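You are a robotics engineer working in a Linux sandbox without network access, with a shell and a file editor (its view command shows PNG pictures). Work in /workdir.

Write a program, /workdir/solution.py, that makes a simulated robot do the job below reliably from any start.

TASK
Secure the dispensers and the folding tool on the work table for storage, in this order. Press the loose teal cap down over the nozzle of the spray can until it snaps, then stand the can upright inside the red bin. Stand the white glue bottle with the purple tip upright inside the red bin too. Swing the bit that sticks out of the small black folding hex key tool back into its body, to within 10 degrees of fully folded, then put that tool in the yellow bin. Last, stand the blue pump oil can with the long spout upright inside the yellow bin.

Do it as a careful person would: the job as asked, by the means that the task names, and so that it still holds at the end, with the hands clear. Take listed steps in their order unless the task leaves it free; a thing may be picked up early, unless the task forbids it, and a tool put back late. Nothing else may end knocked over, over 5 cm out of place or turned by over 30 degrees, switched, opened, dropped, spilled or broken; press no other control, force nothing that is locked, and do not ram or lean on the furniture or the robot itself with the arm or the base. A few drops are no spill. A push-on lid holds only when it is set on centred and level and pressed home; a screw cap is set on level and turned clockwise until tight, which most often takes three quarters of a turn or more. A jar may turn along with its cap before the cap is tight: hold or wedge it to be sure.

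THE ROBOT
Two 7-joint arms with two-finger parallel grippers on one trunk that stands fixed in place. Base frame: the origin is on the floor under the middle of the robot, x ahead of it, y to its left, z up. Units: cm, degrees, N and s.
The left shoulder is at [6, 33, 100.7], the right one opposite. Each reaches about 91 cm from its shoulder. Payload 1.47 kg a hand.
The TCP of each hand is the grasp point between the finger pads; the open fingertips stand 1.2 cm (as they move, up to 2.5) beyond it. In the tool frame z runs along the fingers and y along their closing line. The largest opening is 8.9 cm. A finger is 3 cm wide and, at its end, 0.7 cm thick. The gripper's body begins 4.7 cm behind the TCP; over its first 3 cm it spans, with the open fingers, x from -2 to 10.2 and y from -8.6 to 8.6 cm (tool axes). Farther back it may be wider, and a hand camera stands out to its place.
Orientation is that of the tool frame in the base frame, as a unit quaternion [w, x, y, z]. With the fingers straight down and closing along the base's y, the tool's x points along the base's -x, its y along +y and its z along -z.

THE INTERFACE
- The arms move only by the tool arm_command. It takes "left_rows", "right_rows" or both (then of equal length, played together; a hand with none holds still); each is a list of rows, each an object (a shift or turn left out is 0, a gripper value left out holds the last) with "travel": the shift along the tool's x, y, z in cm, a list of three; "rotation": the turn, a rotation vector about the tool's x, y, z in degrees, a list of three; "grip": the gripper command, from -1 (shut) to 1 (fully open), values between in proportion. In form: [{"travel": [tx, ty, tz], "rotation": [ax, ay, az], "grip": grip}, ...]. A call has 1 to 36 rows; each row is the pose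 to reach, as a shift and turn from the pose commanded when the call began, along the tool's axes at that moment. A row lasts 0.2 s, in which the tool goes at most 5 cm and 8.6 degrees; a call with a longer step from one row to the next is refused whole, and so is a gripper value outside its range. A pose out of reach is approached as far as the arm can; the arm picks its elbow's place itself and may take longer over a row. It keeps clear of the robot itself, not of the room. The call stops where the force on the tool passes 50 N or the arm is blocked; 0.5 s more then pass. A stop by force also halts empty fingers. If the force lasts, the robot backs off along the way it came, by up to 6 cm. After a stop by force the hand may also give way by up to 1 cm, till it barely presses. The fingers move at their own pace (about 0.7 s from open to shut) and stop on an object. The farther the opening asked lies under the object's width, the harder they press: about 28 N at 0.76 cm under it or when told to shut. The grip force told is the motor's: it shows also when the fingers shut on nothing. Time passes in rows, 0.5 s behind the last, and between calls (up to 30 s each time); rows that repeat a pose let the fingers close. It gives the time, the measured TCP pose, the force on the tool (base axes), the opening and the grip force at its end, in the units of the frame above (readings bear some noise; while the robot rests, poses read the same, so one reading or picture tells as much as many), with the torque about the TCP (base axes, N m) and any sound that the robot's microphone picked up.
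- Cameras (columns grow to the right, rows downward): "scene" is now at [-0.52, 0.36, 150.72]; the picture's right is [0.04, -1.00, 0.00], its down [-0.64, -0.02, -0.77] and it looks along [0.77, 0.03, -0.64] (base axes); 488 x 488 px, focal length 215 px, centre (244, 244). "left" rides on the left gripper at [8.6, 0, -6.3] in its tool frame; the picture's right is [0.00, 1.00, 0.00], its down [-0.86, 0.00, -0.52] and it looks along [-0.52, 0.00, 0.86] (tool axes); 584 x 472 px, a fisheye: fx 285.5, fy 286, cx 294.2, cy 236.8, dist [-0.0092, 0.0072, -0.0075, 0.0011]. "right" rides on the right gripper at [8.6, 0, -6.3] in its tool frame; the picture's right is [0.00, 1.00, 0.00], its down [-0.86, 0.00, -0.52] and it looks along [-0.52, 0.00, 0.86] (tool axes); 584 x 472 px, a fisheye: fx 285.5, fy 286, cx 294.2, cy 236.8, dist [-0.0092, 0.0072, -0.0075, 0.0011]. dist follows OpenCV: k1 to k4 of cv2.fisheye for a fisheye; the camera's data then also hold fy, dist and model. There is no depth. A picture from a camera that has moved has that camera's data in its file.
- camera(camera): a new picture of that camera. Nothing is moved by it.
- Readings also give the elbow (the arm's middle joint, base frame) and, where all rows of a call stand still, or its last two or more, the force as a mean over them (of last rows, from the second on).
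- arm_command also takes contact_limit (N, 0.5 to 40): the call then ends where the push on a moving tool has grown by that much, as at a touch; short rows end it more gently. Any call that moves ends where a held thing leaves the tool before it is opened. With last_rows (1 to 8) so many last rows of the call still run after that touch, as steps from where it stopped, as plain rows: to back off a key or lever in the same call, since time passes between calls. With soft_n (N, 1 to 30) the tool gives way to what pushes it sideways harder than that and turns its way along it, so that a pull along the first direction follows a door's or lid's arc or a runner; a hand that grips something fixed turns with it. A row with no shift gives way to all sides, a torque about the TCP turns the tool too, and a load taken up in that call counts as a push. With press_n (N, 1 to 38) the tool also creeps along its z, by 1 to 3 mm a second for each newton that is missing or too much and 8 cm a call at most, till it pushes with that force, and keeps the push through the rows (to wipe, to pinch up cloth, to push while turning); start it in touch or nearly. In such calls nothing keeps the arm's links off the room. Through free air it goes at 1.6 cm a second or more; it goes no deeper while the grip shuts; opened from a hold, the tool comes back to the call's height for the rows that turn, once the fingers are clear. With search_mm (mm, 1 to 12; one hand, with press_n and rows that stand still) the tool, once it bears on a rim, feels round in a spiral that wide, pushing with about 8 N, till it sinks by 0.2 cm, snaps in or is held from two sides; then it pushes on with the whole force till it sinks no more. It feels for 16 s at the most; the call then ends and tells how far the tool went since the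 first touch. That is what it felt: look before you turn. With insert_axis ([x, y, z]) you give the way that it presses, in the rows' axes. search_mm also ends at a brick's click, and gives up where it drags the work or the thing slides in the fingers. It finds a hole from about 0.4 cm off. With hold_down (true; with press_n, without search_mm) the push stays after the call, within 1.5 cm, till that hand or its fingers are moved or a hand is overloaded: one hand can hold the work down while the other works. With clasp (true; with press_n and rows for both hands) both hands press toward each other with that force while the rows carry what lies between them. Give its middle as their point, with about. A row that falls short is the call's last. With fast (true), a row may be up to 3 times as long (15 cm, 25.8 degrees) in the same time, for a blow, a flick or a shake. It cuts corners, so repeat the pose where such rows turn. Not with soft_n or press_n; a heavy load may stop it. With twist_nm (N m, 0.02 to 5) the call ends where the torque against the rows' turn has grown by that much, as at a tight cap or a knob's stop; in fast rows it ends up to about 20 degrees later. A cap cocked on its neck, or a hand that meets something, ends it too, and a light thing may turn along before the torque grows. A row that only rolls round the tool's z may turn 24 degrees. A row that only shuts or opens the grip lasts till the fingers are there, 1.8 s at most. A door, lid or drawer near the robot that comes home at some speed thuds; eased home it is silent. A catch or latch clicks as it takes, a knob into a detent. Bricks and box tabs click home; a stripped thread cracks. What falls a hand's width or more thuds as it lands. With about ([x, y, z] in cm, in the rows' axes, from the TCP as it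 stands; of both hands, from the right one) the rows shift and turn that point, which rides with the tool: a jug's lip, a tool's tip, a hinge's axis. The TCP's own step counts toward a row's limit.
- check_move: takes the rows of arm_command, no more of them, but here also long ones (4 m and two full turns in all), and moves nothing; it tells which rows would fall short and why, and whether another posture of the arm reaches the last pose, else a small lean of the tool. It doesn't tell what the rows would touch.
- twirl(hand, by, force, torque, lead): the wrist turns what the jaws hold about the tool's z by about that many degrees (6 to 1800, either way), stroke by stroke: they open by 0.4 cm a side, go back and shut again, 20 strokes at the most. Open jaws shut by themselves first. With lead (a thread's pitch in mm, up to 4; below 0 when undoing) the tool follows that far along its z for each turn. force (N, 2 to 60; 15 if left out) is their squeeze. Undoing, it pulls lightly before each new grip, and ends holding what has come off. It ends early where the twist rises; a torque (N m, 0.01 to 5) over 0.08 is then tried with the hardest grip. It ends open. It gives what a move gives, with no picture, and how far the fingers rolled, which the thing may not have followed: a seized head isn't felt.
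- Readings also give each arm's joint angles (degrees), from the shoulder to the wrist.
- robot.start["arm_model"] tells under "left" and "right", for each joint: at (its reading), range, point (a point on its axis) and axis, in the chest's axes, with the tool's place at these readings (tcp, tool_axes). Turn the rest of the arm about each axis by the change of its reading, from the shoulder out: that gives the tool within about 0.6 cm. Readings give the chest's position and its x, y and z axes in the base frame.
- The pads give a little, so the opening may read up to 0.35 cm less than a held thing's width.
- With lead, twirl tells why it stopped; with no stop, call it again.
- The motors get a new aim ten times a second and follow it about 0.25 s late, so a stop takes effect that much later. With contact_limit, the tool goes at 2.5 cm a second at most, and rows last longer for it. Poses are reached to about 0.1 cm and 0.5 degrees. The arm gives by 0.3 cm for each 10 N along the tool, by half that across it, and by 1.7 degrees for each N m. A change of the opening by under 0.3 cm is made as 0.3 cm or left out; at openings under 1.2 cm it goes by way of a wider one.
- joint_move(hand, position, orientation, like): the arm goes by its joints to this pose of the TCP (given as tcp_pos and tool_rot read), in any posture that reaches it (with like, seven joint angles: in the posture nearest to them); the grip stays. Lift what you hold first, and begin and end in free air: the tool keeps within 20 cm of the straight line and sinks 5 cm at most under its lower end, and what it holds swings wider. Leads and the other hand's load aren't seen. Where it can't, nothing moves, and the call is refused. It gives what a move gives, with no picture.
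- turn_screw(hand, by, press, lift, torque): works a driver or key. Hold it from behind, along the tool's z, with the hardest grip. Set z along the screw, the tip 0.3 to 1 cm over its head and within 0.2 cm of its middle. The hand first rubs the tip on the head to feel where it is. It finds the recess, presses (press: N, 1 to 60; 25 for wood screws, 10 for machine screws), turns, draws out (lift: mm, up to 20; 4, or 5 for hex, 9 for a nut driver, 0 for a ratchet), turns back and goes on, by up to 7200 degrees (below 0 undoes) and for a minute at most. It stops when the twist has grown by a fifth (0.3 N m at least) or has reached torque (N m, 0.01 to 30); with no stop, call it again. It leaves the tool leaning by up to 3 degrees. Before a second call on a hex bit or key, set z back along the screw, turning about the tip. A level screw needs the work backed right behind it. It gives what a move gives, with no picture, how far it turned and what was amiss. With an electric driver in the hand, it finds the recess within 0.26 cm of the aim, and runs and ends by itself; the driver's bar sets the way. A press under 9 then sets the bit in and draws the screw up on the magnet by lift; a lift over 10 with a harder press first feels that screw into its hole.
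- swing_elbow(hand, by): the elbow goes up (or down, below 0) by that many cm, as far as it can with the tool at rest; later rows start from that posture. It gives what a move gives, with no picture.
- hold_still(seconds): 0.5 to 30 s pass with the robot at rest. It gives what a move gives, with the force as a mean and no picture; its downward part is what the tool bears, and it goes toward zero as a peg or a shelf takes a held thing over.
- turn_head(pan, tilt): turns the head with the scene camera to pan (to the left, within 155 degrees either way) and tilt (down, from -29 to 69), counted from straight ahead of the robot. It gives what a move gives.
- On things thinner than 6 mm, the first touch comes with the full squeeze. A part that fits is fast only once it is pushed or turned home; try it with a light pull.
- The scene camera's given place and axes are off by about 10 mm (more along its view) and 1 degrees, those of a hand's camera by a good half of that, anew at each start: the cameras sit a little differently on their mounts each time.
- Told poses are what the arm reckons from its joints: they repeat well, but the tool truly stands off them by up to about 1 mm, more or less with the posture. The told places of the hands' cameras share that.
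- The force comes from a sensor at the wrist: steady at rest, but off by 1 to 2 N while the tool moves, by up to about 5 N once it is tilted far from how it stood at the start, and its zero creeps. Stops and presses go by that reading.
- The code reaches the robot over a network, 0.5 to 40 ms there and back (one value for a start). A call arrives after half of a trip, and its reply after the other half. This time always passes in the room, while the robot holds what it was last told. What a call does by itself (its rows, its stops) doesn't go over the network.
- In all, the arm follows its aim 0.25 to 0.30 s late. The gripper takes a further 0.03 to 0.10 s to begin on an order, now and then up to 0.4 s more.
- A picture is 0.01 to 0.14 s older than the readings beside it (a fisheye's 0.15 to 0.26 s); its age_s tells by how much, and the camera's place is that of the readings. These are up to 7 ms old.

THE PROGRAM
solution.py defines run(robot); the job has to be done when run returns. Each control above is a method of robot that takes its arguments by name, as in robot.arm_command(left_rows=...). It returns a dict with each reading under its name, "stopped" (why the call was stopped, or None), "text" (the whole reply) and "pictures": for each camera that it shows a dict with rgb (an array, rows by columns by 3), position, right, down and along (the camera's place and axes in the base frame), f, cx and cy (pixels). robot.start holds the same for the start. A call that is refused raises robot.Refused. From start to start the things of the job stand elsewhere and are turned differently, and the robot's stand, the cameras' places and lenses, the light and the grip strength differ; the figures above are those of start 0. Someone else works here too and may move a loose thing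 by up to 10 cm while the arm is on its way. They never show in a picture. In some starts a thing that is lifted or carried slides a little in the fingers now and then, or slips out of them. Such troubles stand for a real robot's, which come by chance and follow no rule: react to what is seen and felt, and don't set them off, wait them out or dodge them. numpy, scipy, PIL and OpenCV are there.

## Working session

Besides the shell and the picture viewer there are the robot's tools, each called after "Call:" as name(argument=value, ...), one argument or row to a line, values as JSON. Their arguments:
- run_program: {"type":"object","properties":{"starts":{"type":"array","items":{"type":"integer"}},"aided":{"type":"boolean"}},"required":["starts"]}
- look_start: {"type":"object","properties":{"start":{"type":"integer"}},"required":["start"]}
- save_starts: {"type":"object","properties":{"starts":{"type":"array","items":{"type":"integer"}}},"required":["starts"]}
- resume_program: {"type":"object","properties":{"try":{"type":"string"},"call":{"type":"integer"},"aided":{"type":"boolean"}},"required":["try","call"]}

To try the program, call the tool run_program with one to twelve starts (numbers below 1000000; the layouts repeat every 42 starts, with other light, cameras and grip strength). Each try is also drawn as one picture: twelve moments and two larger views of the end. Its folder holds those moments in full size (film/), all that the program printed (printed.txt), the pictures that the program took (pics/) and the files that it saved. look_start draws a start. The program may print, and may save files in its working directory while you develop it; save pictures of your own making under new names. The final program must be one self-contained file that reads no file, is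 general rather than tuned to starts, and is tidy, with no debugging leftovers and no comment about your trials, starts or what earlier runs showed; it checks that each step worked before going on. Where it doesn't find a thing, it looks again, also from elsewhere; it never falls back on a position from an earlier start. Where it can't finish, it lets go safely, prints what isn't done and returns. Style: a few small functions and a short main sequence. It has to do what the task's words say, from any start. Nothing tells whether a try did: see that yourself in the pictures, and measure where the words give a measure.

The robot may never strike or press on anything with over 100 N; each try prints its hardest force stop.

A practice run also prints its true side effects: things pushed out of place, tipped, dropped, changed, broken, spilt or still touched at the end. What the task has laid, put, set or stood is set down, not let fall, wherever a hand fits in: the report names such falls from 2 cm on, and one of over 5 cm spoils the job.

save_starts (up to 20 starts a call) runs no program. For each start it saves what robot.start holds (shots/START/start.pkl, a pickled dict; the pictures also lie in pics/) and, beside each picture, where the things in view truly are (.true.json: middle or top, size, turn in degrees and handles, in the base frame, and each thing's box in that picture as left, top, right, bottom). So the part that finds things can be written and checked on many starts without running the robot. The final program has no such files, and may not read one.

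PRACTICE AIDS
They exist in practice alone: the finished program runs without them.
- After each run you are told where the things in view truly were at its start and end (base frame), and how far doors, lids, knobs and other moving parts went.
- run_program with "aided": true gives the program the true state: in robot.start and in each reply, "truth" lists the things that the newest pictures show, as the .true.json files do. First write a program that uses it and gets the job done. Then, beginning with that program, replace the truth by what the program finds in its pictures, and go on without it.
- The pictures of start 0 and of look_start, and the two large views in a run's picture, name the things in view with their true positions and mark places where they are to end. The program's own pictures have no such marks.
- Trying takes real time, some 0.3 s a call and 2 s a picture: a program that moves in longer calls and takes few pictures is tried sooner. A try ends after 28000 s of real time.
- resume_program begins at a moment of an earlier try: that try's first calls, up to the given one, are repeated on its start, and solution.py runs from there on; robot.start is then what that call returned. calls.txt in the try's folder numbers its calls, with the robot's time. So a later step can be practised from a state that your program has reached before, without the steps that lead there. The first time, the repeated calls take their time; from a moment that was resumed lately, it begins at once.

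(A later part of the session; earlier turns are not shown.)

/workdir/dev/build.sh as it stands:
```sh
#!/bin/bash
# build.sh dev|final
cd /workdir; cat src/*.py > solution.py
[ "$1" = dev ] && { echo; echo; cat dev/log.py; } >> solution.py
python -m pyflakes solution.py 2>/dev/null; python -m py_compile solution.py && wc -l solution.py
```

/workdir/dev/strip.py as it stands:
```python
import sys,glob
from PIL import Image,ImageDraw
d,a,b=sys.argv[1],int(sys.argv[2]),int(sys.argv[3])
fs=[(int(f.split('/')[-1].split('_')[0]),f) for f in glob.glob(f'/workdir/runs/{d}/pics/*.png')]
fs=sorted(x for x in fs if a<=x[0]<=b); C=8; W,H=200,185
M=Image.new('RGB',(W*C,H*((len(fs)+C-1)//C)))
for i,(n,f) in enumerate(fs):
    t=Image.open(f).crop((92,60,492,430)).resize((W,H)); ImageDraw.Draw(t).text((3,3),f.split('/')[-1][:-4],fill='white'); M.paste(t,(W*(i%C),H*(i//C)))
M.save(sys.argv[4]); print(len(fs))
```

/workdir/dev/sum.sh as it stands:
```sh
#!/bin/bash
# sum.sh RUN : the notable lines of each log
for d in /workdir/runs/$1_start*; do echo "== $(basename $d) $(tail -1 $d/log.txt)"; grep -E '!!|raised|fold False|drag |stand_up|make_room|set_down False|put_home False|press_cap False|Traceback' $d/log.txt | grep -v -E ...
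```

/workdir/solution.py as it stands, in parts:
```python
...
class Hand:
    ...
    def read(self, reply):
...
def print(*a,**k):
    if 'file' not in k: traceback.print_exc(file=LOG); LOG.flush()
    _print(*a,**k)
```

Call:
run_program(
  starts=[205,206,207,208,209,210,211,212,213,214],
  aided=true,
)

```text
start 205: the program ran to its end; ended at 439 s after 284 calls; force stops 0; side effects: none; picture: runs/059_start205/film.png
truly, at the start (base frame, cm): contact cleaner can middle [39.1, 13.9, 79.6], turned 95.0 degrees; parts bin top [48.0, -5.0, 71.9], turned 180.0 degrees; glue bottle middle [53.8, -23.3, 80.2], turned -153.0 degrees; fold-out cross-head bit middle [51.8, 14.3, 72.5], turned to 178.0 degrees (shut 0.0, open 180.0); folding hex key tool middle [48.9, 18.7, 72.6], turned -144.0 degrees; parts bin middle [51.8, 47.0, 77.7], turned 180.0 degrees; oil can middle [46.7, -41.6, 80.8], turned 56.0 degrees; parts bin top [51.8, 47.0, 71.9], turned 180.0 degrees; lid middle [42.0, 28.0, 73.8], turned 90.0 degrees; five millimetre hex key middle [47.9, 20.6, 72.7], turned to 0.0 degrees (shut 0.0, open 180.0); six millimetre hex key middle [47.2, 20.0, 72.7], turned to 0.0 degrees (shut 0.0, open 180.0); parts bin middle [48.0, -5.0, 77.7], turned 180.0 degrees; spare nozzle wheel middle [46.0, -13.2, 72.4], turned 180.0 degrees; spare nozzle wheel middle [51.5, -12.5, 72.4], turned 180.0 degrees
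truly, at the end (base frame, cm): contact cleaner can middle [48.2, 1.1, 80.0], turned 100.0 degrees; glue bottle middle [48.2, -6.8, 80.6], turned -121.0 degrees; fold-out cross-head bit middle [51.6, 51.3, 73.1], turned to 0.1 degrees (shut 0.0, open 180.0); folding hex key tool middle [50.2, 51.5, 73.0], turned -91.0 degrees; parts bin middle [51.8, 47.0, 77.7], turned 179.0 degrees; oil can middle [53.9, 40.6, 81.2], turned 138.0 degrees; grey fan plug middle [40.0, -67.5, 93.0], turned 180.0 degrees; six millimetre hex key middle [48.1, 51.0, 73.0], turned to 0.1 degrees (shut 0.0, open 180.0); five millimetre hex key middle [48.1, 51.9, 73.0], turned to 0.1 degrees (shut 0.0, open 180.0); four millimetre hex key middle [48.1, 52.5, 73.0], turned to 0.1 degrees (shut 0.0, open 180.0); two millimetre hex key middle [52.3, 52.4, 73.1], turned to 0.1 degrees (shut 0.0, open 180.0)
truly, parts that move: fold-out cross-head bit turns from 0 (shut) to 180 (open) degrees: 178 at the start, -0 to 178 on the way, 0.1 at the end; five millimetre hex key turns from 0 (shut) to 180 (open) degrees: 0 at the start, 0 to 0.1 on the way, 0.1 at the end; six millimetre hex key turns from 0 (shut) to 180 (open) degrees: 0 at the start, 0 to 0.1 on the way, 0.1 at the end; dust cup release button slides from 0 (shut) to 3 (open) mm: -0 at the start, -0 to -0 on the way, -0 at the end; four millimetre hex key turns from 0 (shut) to 180 (open) degrees: 0 at the start, 0 to 0.1 on the way, 0.1 at the end; hand vacuum switch turns from -11 (shut) to 11 (open) degrees: -11 at the start, -11 to -11 on the way, -11 at the end; fan rotor turns from 0 (shut) to 360 (open) degrees: -0 at the start, -0 to -0 on the way, -0 at the end; three millimetre hex key turns from 0 (shut) to 180 (open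) degrees: 0 at the start, 0 to 0.1 on the way, 0.1 at the end

start 206: the program ran to its end; ended at 441 s after 279 calls; force stops 0; side effects: none; picture: runs/059_start206/film.png
truly, at the start (base frame, cm): contact cleaner can middle [56.2, 9.9, 79.6], turned -3.0 degrees; glue bottle middle [55.3, -26.7, 80.2], turned 13.0 degrees; folding hex key tool middle [72.2, 13.2, 72.6], turned 144.0 degrees; parts bin middle [65.5, 47.3, 77.7], turned -105.0 degrees; oil can middle [61.9, -53.7, 80.8], turned 65.0 degrees; lid middle [57.0, 23.0, 73.8], turned 90.0 degrees
truly, at the end (base frame, cm): contact cleaner can middle [69.0, -16.4, 80.0], turned -8.0 degrees; parts bin top [68.7, -9.9, 71.9], turned 0.0 degrees; glue bottle middle [68.8, -8.3, 80.6], turned -46.0 degrees; folding hex key tool middle [61.5, 50.5, 73.0], turned 165.0 degrees; parts bin middle [65.5, 47.3, 77.7], turned -105.0 degrees; oil can middle [66.3, 44.8, 81.2], turned 32.0 degrees; grey fan plug middle [55.0, -72.5, 93.0], turned -180.0 degrees
truly, parts that move: fold-out cross-head bit turns from 0 (shut) to 180 (open) degrees: 178 at the start, -0 to 178 on the way, 0.1 at the end; six millimetre hex key turns from 0 (shut) to 180 (open) degrees: 0 at the start, 0 to 0.1 on the way, 0.1 at the end; five millimetre hex key turns from 0 (shut) to 180 (open) degrees: 0 at the start, 0 to 0.1 on the way, 0.1 at the end; two millimetre hex key turns from 0 (shut) to 180 (open) degrees: 0 at the start, 0 to 0.1 on the way, 0.1 at the end; three millimetre hex key turns from 0 (shut) to 180 (open) degrees: 0 at the start, 0 to 0.1 on the way, 0.1 at the end; fan rotor turns from 0 (shut) to 360 (open) degrees: -0 at the start, -0 to -0 on the way, -0 at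 the end; hand vacuum switch turns from -11 (shut) to 11 (open) degrees: -11 at the start, -11 to -11 on the way, -11 at the end; four millimetre hex key turns from 0 (shut) to 180 (open) degrees: 0 at the start, 0 to 0.1 on the way, 0.1 at the end

start 207: the program ran to its end; ended at 415 s after 273 calls; force stops 0; side effects: none; picture: runs/059_start207/film.png
truly, at the start (base frame, cm): contact cleaner can middle [47.9, 2.2, 79.6], turned 95.0 degrees; glue bottle middle [63.2, -26.6, 80.2], turned -97.0 degrees; folding hex key tool middle [64.6, 17.4, 72.6], turned 144.0 degrees; parts bin middle [59.1, 45.4, 77.7], turned 15.0 degrees; oil can middle [60.1, -44.5, 80.8], turned 79.0 degrees; parts bin middle [62.5, -9.5, 77.7], turned 0.0 degrees; lid middle [52.0, 23.0, 73.8], turned 90.0 degrees
truly, at the end (base frame, cm): contact cleaner can middle [62.5, -15.8, 80.0], turned 90.0 degrees; glue bottle middle [64.7, -8.0, 80.6], turned -91.0 degrees; folding hex key tool middle [61.1, 40.8, 73.0], turned 150.0 degrees; parts bin middle [59.1, 45.4, 77.7], turned 15.0 degrees; oil can middle [55.8, 45.4, 81.2], turned 69.0 degrees; parts bin top [59.1, 45.4, 71.9], turned 15.0 degrees; grey fan plug middle [50.0, -72.5, 93.0], turned 180.0 degrees; lid middle [62.5, -15.8, 87.2], turned 86.0 degrees
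truly, parts that move: fold-out cross-head bit turns from 0 (shut) to 180 (open) degrees: 178 at the start, -0 to 178 on the way, 0.1 at the end; six millimetre hex key turns from 0 (shut) to 180 (open) degrees: 0 at the start, 0 to 0.1 on the way, 0.1 at the end; five millimetre hex key turns from 0 (shut) to 180 (open) degrees: 0 at the start, 0 to 0.1 on the way, 0.1 at the end; hand vacuum switch turns from -11 (shut) to 11 (open) degrees: -11 at the start, -11 to -11 on the way, -11 at the end; two millimetre hex key turns from 0 (shut) to 180 (open) degrees: 0 at the start, 0 to 0.1 on the way, 0.1 at the end; fan rotor turns from 0 (shut) to 360 (open) degrees: -0 at the start, -0 to -0 on the way, -0 at the end; three millimetre hex key turns from 0 (shut) to 180 (open) degrees: 0 at the start, 0 to 0.1 on the way, 0.1 at the end; four millimetre hex key turns from 0 (shut) to 180 (open) degrees: 0 at the start, 0 to 0.1 on the way, 0.1 at the end

start 208: the program ran to its end; ended at 432 s after 276 calls; force stops 0; side effects: none; picture: runs/059_start208/film.png
truly, at the start (base frame, cm): contact cleaner can middle [54.4, 19.0, 79.6], turned -153.0 degrees; parts bin top [62.4, 1.2, 71.9], turned -99.0 degrees; glue bottle middle [57.4, -20.7, 80.2], turned -124.0 degrees; folding hex key tool middle [70.5, 21.9, 72.6], turned 7.0 degrees; parts bin middle [64.6, 49.4, 77.7], turned -37.0 degrees; oil can middle [71.5, -40.0, 80.8], turned -13.0 degrees; parts bin top [64.6, 49.4, 71.9], turned -37.0 degrees; lid middle [57.0, 28.0, 73.8], turned 90.0 degrees; parts bin middle [62.4, 1.2, 77.7], turned -99.0 degrees
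truly, at the end (base frame, cm): contact cleaner can middle [56.1, 2.1, 80.0], turned -152.0 degrees; glue bottle middle [64.7, -1.4, 80.6], turned -99.0 degrees; fold-out cross-head bit middle [61.5, 46.1, 73.1], turned to 0.1 degrees (shut 0.0, open 180.0); folding hex key tool middle [60.6, 47.0, 73.0], turned -127.0 degrees; parts bin middle [64.6, 49.4, 77.7], turned -37.0 degrees; oil can middle [64.2, 52.0, 81.2], turned 5.0 degrees; parts bin top [64.6, 49.4, 71.9], turned -37.0 degrees; grey fan plug middle [55.0, -67.5, 93.0], turned -180.0 degrees
truly, parts that move: fold-out cross-head bit turns from 0 (shut) to 180 (open) degrees: 178 at the start, -0 to 178 on the way, 0.1 at the end; five millimetre hex key turns from 0 (shut) to 180 (open) degrees: 0 at the start, 0 to 0.1 on the way, 0.1 at the end; six millimetre hex key turns from 0 (shut) to 180 (open) degrees: 0 at the start, 0 to 0.1 on the way, 0.1 at the end; fan rotor turns from 0 (shut) to 360 (open) degrees: -0 at the start, -0 to -0 on the way, -0 at the end; four millimetre hex key turns from 0 (shut) to 180 (open) degrees: 0 at the start, 0 to 0.1 on the way, 0.1 at the end; three millimetre hex key turns from 0 (shut) to 180 (open) degrees: 0 at the start, 0 to 0.1 on the way, 0.1 at the end; two millimetre hex key turns from 0 (shut) to 180 (open) degrees: 0 at the start, 0 to 0.1 on the way, 0.1 at the end; hand vacuum switch turns from -11 (shut) to 11 (open) degrees: -11 at the start, -11 to -11 on the way, -11 at the end

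start 209: the program ran to its end; ended at 486 s after 300 calls; force stops 0; side effects: none; picture: runs/059_start209/film.png
truly, at the start (base frame, cm): contact cleaner can middle [69.7, 28.6, 79.6], turned 61.0 degrees; glue bottle middle [53.6, -25.9, 80.2], turned 132.0 degrees; folding hex key tool middle [69.6, 19.2, 72.6], turned -75.0 degrees; parts bin middle [60.4, 44.8, 77.7], turned -104.0 degrees; oil can middle [62.3, -50.0, 80.8], turned 53.0 degrees; parts bin top [60.4, 44.8, 71.9], turned -104.0 degrees; parts bin middle [63.1, -7.9, 77.7], turned -179.0 degrees; lid middle [57.0, 23.0, 73.8], turned 90.0 degrees
truly, at the end (base frame, cm): contact cleaner can middle [63.0, -1.6, 80.0], turned 62.0 degrees; parts bin top [63.1, -7.9, 71.9], turned -179.0 degrees; glue bottle middle [63.1, -9.7, 80.6], turned 92.0 degrees; folding hex key tool middle [56.3, 47.4, 73.0], turned 166.0 degrees; parts bin middle [60.4, 44.8, 77.7], turned -104.0 degrees; oil can middle [61.3, 42.4, 81.2], turned 34.0 degrees; parts bin top [60.4, 44.8, 71.9], turned -104.0 degrees; grey fan plug middle [55.0, -72.5, 93.0], turned -180.0 degrees; six millimetre hex key middle [56.3, 49.6, 73.0], turned to 0.1 degrees (shut 0.0, open 180.0); five millimetre hex key middle [57.1, 49.4, 73.0], turned to 0.1 degrees (shut 0.0, open 180.0)
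truly, parts that move: fold-out cross-head bit turns from 0 (shut) to 180 (open) degrees: 178 at the start, -0 to 178 on the way, 0.8 at the end; six millimetre hex key turns from 0 (shut) to 180 (open) degrees: 0 at the start, 0 to 0.1 on the way, 0.1 at the end; five millimetre hex key turns from 0 (shut) to 180 (open) degrees: 0 at the start, 0 to 0.1 on the way, 0.1 at the end; fan rotor turns from 0 (shut) to 360 (open) degrees: -0 at the start, -0 to -0 on the way, -0 at the end; hand vacuum switch turns from -11 (shut) to 11 (open) degrees: -11 at the start, -11 to -11 on the way, -11 at the end; four millimetre hex key turns from 0 (shut) to 180 (open) degrees: 0 at the start, 0 to 0.1 on the way, 0.1 at the end; three millimetre hex key turns from 0 (shut) to 180 (open) degrees: 0 at the start, 0 to 0.1 on the way, 0.1 at the end; two millimetre hex key turns from 0 (shut) to 180 (open) degrees: 0 at the start, 0 to 0.1 on the way, 0.1 at the end

start 210: the program ran to its end; ended at 419 s after 270 calls; force stops 0; side effects: none; picture: runs/059_start210/film.png
truly, at the start (base frame, cm): contact cleaner can middle [60.6, 7.5, 79.6], turned -45.0 degrees; parts bin top [67.8, -13.7, 71.9], turned -161.0 degrees; glue bottle middle [71.9, -36.4, 80.2], turned -20.0 degrees; folding hex key tool middle [71.6, 16.9, 72.6], turned 35.0 degrees; parts bin middle [65.0, 37.1, 77.7], turned -147.0 degrees; oil can middle [76.3, -55.2, 80.8], turned 32.0 degrees; lid middle [62.0, 18.0, 73.8], turned 90.0 degrees
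truly, at the end (base frame, cm): contact cleaner can middle [65.7, -7.8, 80.0], turned -45.0 degrees; glue bottle middle [68.3, -15.4, 80.6], turned 64.0 degrees; fold-out cross-head bit middle [62.9, 41.4, 73.1], turned to 0.1 degrees (shut 0.0, open 180.0); folding hex key tool middle [64.1, 42.0, 73.0], turned 123.0 degrees; parts bin middle [65.0, 37.1, 77.7], turned -147.0 degrees; oil can middle [66.7, 30.7, 81.2], turned 75.0 degrees
truly, parts that move: fold-out cross-head bit turns from 0 (shut) to 180 (open) degrees: 178 at the start, -0 to 178 on the way, 0.1 at the end; five millimetre hex key turns from 0 (shut) to 180 (open) degrees: 0 at the start, 0 to 0.1 on the way, 0.1 at the end; six millimetre hex key turns from 0 (shut) to 180 (open) degrees: 0 at the start, 0 to 0.1 on the way, 0.1 at the end; four millimetre hex key turns from 0 (shut) to 180 (open) degrees: 0 at the start, 0 to 0.1 on the way, 0.1 at the end; three millimetre hex key turns from 0 (shut) to 180 (open) degrees: 0 at the start, 0 to 0.1 on the way, 0.1 at the end; two millimetre hex key turns from 0 (shut) to 180 (open) degrees: 0 at the start, 0 to 0.1 on the way, 0.1 at the end; hand vacuum switch turns from -11 (shut) to 11 (open) degrees: -11 at the start, -11 to -11 on the way, -11 at the end; dust cup release button slides from 0 (shut) to 3 (open) mm: -0 at the start, -0 to -0 on the way, -0 at the end

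start 211: the program ran to its end; ended at 499 s after 325 calls; force stops 0; side effects: none; picture: runs/059_start211/film.png
truly, at the start (base frame, cm): contact cleaner can middle [52.3, 4.5, 79.6], turned 19.0 degrees; parts bin top [55.5, -14.3, 71.9], turned 98.0 degrees; glue bottle middle [50.0, -35.5, 80.2], turned -84.0 degrees; fold-out cross-head bit middle [67.3, 15.5, 72.5], turned to 178.0 degrees (shut 0.0, open 180.0); folding hex key tool middle [65.1, 10.7, 72.6], turned -23.0 degrees; parts bin middle [55.6, 39.3, 77.7], turned 123.0 degrees; oil can middle [52.4, -55.2, 80.8], turned 89.0 degrees; parts bin top [55.6, 39.3, 71.9], turned 123.0 degrees; parts bin middle [55.5, -14.3, 77.7], turned 98.0 degrees; spare nozzle wheel middle [47.1, -13.5, 72.4], turned 98.0 degrees; spare nozzle wheel middle [48.6, -18.8, 72.4], turned 98.0 degrees; lid middle [52.0, 18.0, 73.8], turned 90.0 degrees; six millimetre hex key middle [64.8, 8.6, 72.7], turned to 0.0 degrees (shut 0.0, open 180.0)
truly, at the end (base frame, cm): contact cleaner can middle [61.7, -13.6, 80.0], turned 17.0 degrees; glue bottle middle [53.2, -14.8, 80.6], turned -68.0 degrees; fold-out cross-head bit middle [59.2, 41.8, 73.1], turned to 0.1 degrees (shut 0.0, open 180.0); folding hex key tool middle [58.6, 43.0, 73.0], turned -147.0 degrees; parts bin middle [55.6, 39.3, 77.7], turned 123.0 degrees; oil can middle [51.4, 34.0, 81.2], turned 81.0 degrees; grey fan plug middle [50.0, -77.5, 93.0], turned 180.0 degrees; six millimetre hex key middle [57.0, 44.5, 72.9], turned to 4.1 degrees (shut 0.0, open 180.0); five millimetre hex key middle [57.7, 45.0, 73.0], turned to 3.7 degrees (shut 0.0, open 180.0)
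truly, parts that move: fold-out cross-head bit turns from 0 (shut) to 180 (open) degrees: 178 at the start, -0 to 178 on the way, 0.1 at the end; six millimetre hex key turns from 0 (shut) to 180 (open) degrees: 0 at the start, 0 to 4.1 on the way, 4.1 at the end; five millimetre hex key turns from 0 (shut) to 180 (open) degrees: 0 at the start, 0 to 3.7 on the way, 3.7 at the end; four millimetre hex key turns from 0 (shut) to 180 (open) degrees: 0 at the start, 0 to 5.5 on the way, 5.5 at the end; hand vacuum switch turns from -11 (shut) to 11 (open) degrees: -11 at the start, -11 to -11 on the way, -11 at the end; dust cup release button slides from 0 (shut) to 3 (open) mm: -0 at the start, -0 to -0 on the way, -0 at the end; fan rotor turns from 0 (shut) to 360 (open) degrees: -0 at the start, -0 to -0 on the way, -0 at the end; three millimetre hex key turns from 0 (shut) to 180 (open) degrees: 0 at the start, 0 to 8.4 on the way, 8.4 at the end

start 212: the program ran to its end; ended at 514 s after 336 calls; force stops 0; side effects: none; picture: runs/059_start212/film.png
truly, at the start (base frame, cm): contact cleaner can middle [56.0, 13.1, 79.6], turned 95.0 degrees; parts bin top [62.8, -2.8, 71.9], turned -89.0 degrees; glue bottle middle [56.1, -26.3, 80.2], turned 2.0 degrees; folding hex key tool middle [67.9, 20.9, 72.6], turned -154.0 degrees; parts bin middle [60.1, 38.6, 77.7], turned -72.0 degrees; oil can middle [53.9, -51.7, 80.8], turned -86.0 degrees; parts bin top [60.1, 38.6, 71.9], turned -72.0 degrees; lid middle [57.0, 23.0, 73.8], turned 90.0 degrees
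truly, at the end (base frame, cm): contact cleaner can middle [56.5, -2.9, 80.0], turned 99.0 degrees; glue bottle middle [64.3, -4.7, 80.6], turned 0.0 degrees; folding hex key tool middle [55.5, 38.8, 73.0], turned -162.0 degrees; parts bin middle [60.1, 38.6, 77.7], turned -72.0 degrees; oil can middle [61.1, 41.1, 81.2], turned -30.0 degrees; parts bin top [60.1, 38.6, 71.9], turned -72.0 degrees; grey fan plug middle [55.0, -72.5, 93.0], turned 180.0 degrees; six millimetre hex key middle [54.3, 40.7, 73.0], turned to 0.1 degrees (shut 0.0, open 180.0); five millimetre hex key middle [55.1, 40.9, 73.0], turned to 0.1 degrees (shut 0.0, open 180.0); four millimetre hex key middle [55.7, 41.1, 73.0], turned to 0.1 degrees (shut 0.0, open 180.0)
truly, parts that move: fold-out cross-head bit turns from 0 (shut) to 180 (open) degrees: 178 at the start, -0 to 178 on the way, 0.1 at the end; six millimetre hex key turns from 0 (shut) to 180 (open) degrees: 0 at the start, 0 to 0.1 on the way, 0.1 at the end; five millimetre hex key turns from 0 (shut) to 180 (open) degrees: 0 at the start, 0 to 0.1 on the way, 0.1 at the end; fan rotor turns from 0 (shut) to 360 (open) degrees: -0 at the start, -0 to -0 on the way, -0 at the end; hand vacuum switch turns from -11 (shut) to 11 (open) degrees: -11 at the start, -11 to -11 on the way, -11 at the end; four millimetre hex key turns from 0 (shut) to 180 (open) degrees: 0 at the start, 0 to 0.1 on the way, 0.1 at the end; two millimetre hex key turns from 0 (shut) to 180 (open) degrees: 0 at the start, 0 to 0.1 on the way, 0.1 at the end; dust cup release button slides from 0 (shut) to 3 (open) mm: -0 at the start, -0 to -0 on the way, -0 at the end

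start 213: the program ran to its end; ended at 475 s after 297 calls; force stops 0; side effects: none; picture: runs/059_start213/film.png
truly, at the start (base frame, cm): contact cleaner can middle [53.8, 13.2, 79.6], turned -88.0 degrees; glue bottle middle [65.5, -27.8, 80.2], turned -102.0 degrees; folding hex key tool middle [70.9, 14.0, 72.6], turned -122.0 degrees; parts bin middle [58.3, 44.1, 77.7], turned 23.0 degrees; oil can middle [59.9, -47.2, 80.8], turned -8.0 degrees; lid middle [57.0, 23.0, 73.8], turned 90.0 degrees; parts bin middle [61.0, -7.9, 77.7], turned 163.0 degrees; spare nozzle wheel middle [62.1, -16.1, 72.4], turned 163.0 degrees
truly, at the end (base frame, cm): contact cleaner can middle [62.9, -2.1, 80.0], turned -91.0 degrees; parts bin top [61.0, -7.9, 71.9], turned 163.0 degrees; glue bottle middle [60.5, -9.3, 80.6], turned -108.0 degrees; fold-out cross-head bit middle [58.8, 37.5, 73.1], turned to 0.1 degrees (shut 0.0, open 180.0); folding hex key tool middle [59.5, 38.6, 73.0], turned 157.0 degrees; parts bin middle [58.3, 44.1, 77.7], turned 23.0 degrees; oil can middle [53.5, 45.4, 81.2], turned 53.0 degrees; parts bin top [58.3, 44.1, 71.9], turned 23.0 degrees; grey fan plug middle [55.0, -72.5, 93.0], turned -180.0 degrees
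truly, parts that move: fold-out cross-head bit turns from 0 (shut) to 180 (open) degrees: 178 at the start, -0 to 178 on the way, 0.1 at the end; six millimetre hex key turns from 0 (shut) to 180 (open) degrees: 0 at the start, 0 to 0.1 on the way, 0.1 at the end; five millimetre hex key turns from 0 (shut) to 180 (open) degrees: 0 at the start, 0 to 0.1 on the way, 0.1 at the end; two millimetre hex key turns from 0 (shut) to 180 (open) degrees: 0 at the start, 0 to 0.1 on the way, 0.1 at the end; fan rotor turns from 0 (shut) to 360 (open) degrees: -0 at the start, -0 to -0 on the way, -0 at the end; hand vacuum switch turns from -11 (shut) to 11 (open) degrees: -11 at the start, -11 to -11 on the way, -11 at the end; four millimetre hex key turns from 0 (shut) to 180 (open) degrees: 0 at the start, 0 to 0.1 on the way, 0.1 at the end; three millimetre hex key turns from 0 (shut) to 180 (open) degrees: 0 at the start, 0 to 0.1 on the way, 0.1 at the end

start 214: the program ran to its end; ended at 479 s after 302 calls; force stops 0; side effects: none; picture: runs/059_start214/film.png
truly, at the start (base frame, cm): contact cleaner can middle [70.5, 23.6, 79.6], turned -85.0 degrees; parts bin top [65.4, -3.4, 71.9], turned 8.0 degrees; glue bottle middle [67.3, -23.9, 80.2], turned 168.0 degrees; fold-out cross-head bit middle [56.2, 13.8, 72.5], turned to 178.0 degrees (shut 0.0, open 180.0); folding hex key tool middle [53.6, 18.4, 72.6], turned -149.0 degrees; parts bin middle [63.1, 47.8, 77.7], turned 38.0 degrees; oil can middle [58.2, -50.8, 80.8], turned -131.0 degrees; parts bin top [63.1, 47.8, 71.9], turned 38.0 degrees; parts bin middle [65.4, -3.4, 77.7], turned 8.0 degrees; spare nozzle wheel middle [66.3, 5.0, 72.4], turned 8.0 degrees
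truly, at the end (base frame, cm): contact cleaner can middle [66.6, -9.6, 80.0], turned -92.0 degrees; parts bin top [65.4, -3.4, 71.9], turned 8.0 degrees; glue bottle middle [65.0, -1.7, 80.6], turned 144.0 degrees; fold-out cross-head bit middle [66.3, 43.5, 73.1], turned to 0.1 degrees (shut 0.0, open 180.0); folding hex key tool middle [66.6, 44.8, 73.0], turned 174.0 degrees; parts bin middle [63.1, 47.8, 77.7], turned 38.0 degrees; oil can middle [56.8, 52.3, 81.2], turned -4.0 degrees; parts bin top [63.1, 47.8, 71.9], turned 38.0 degrees; grey fan plug middle [55.0, -67.5, 93.0], turned -180.0 degrees
truly, parts that move: fold-out cross-head bit turns from 0 (shut) to 180 (open) degrees: 178 at the start, -0 to 178 on the way, 0.1 at the end; six millimetre hex key turns from 0 (shut) to 180 (open) degrees: 0 at the start, 0 to 2.8 on the way, 2.8 at the end; four millimetre hex key turns from 0 (shut) to 180 (open) degrees: 0 at the start, 0 to 1.4 on the way, 1.4 at the end; five millimetre hex key turns from 0 (shut) to 180 (open) degrees: 0 at the start, 0 to 1.5 on the way, 1.5 at the end; three millimetre hex key turns from 0 (shut) to 180 (open) degrees: 0 at the start, 0 to 0.9 on the way, 0.9 at the end; fan rotor turns from 0 (shut) to 360 (open) degrees: -0 at the start, -0 to -0 on the way, -0 at the end; two millimetre hex key turns from 0 (shut) to 180 (open) degrees: 0 at the start, 0 to 1.5 on the way, 1.5 at the end; hand vacuum switch turns from -11 (shut) to 11 (open) degrees: -11 at the start, -11 to -11 on the way, -11 at the end
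```

```bash
cd /workdir; dev/sum.sh 059 | cut -c1-130 | grep -v "^==" | wc -l; dev/build.sh final; cmp solution.py runs/057_start32/solution.py && echo identical; python - <<'E'
import ast,re,collections
s=open('solution.py').read(); t=ast.parse(s)
names=[n.name for n in ast.walk(t) if isinstance(n,(ast.FunctionDef,ast.ClassDef))]+[x.id for n in t.body if isinstance(n,ast.Assign) for tg in n.targets for x in ast.walk(tg) if isinstance(x,ast.Name)]
w=collections.Counter(re.findall(r'\w+',s)); print('unused',[n for n in names if w[n]<2])
E
python dev/strip.py 057_start33 55 400 /tmp/s33.png; python - <<'E'
from PIL import Image
i=Image.open('/tmp/s33.png'); i.resize((i.width*3//4,i.height*3//4)).save('/tmp/s33.png')
E
```

```text
11
1728 solution.py
identical
unused []
57
```

View /tmp/s33.png

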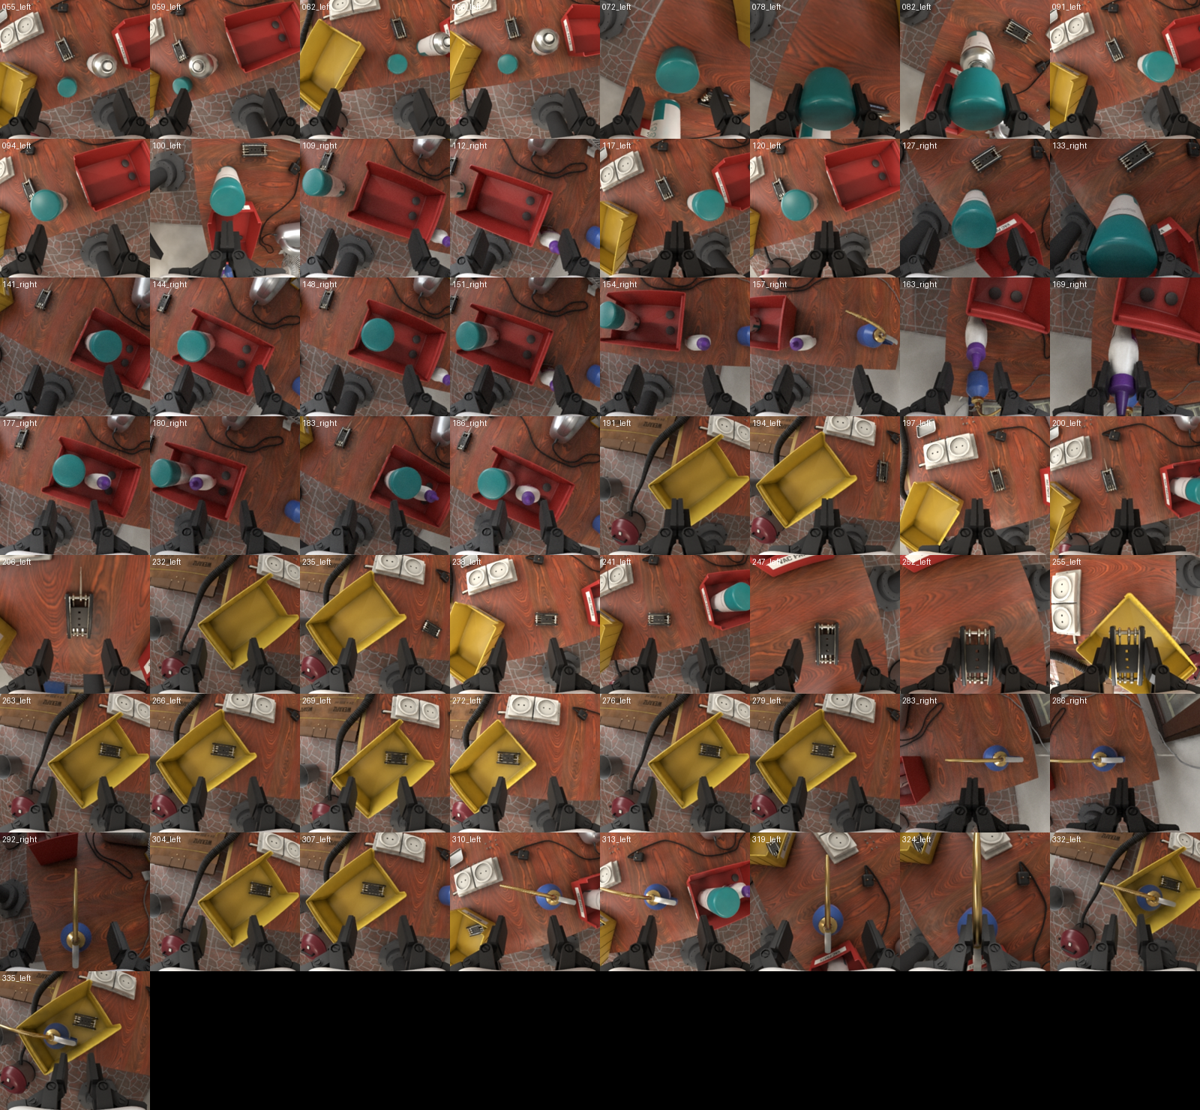

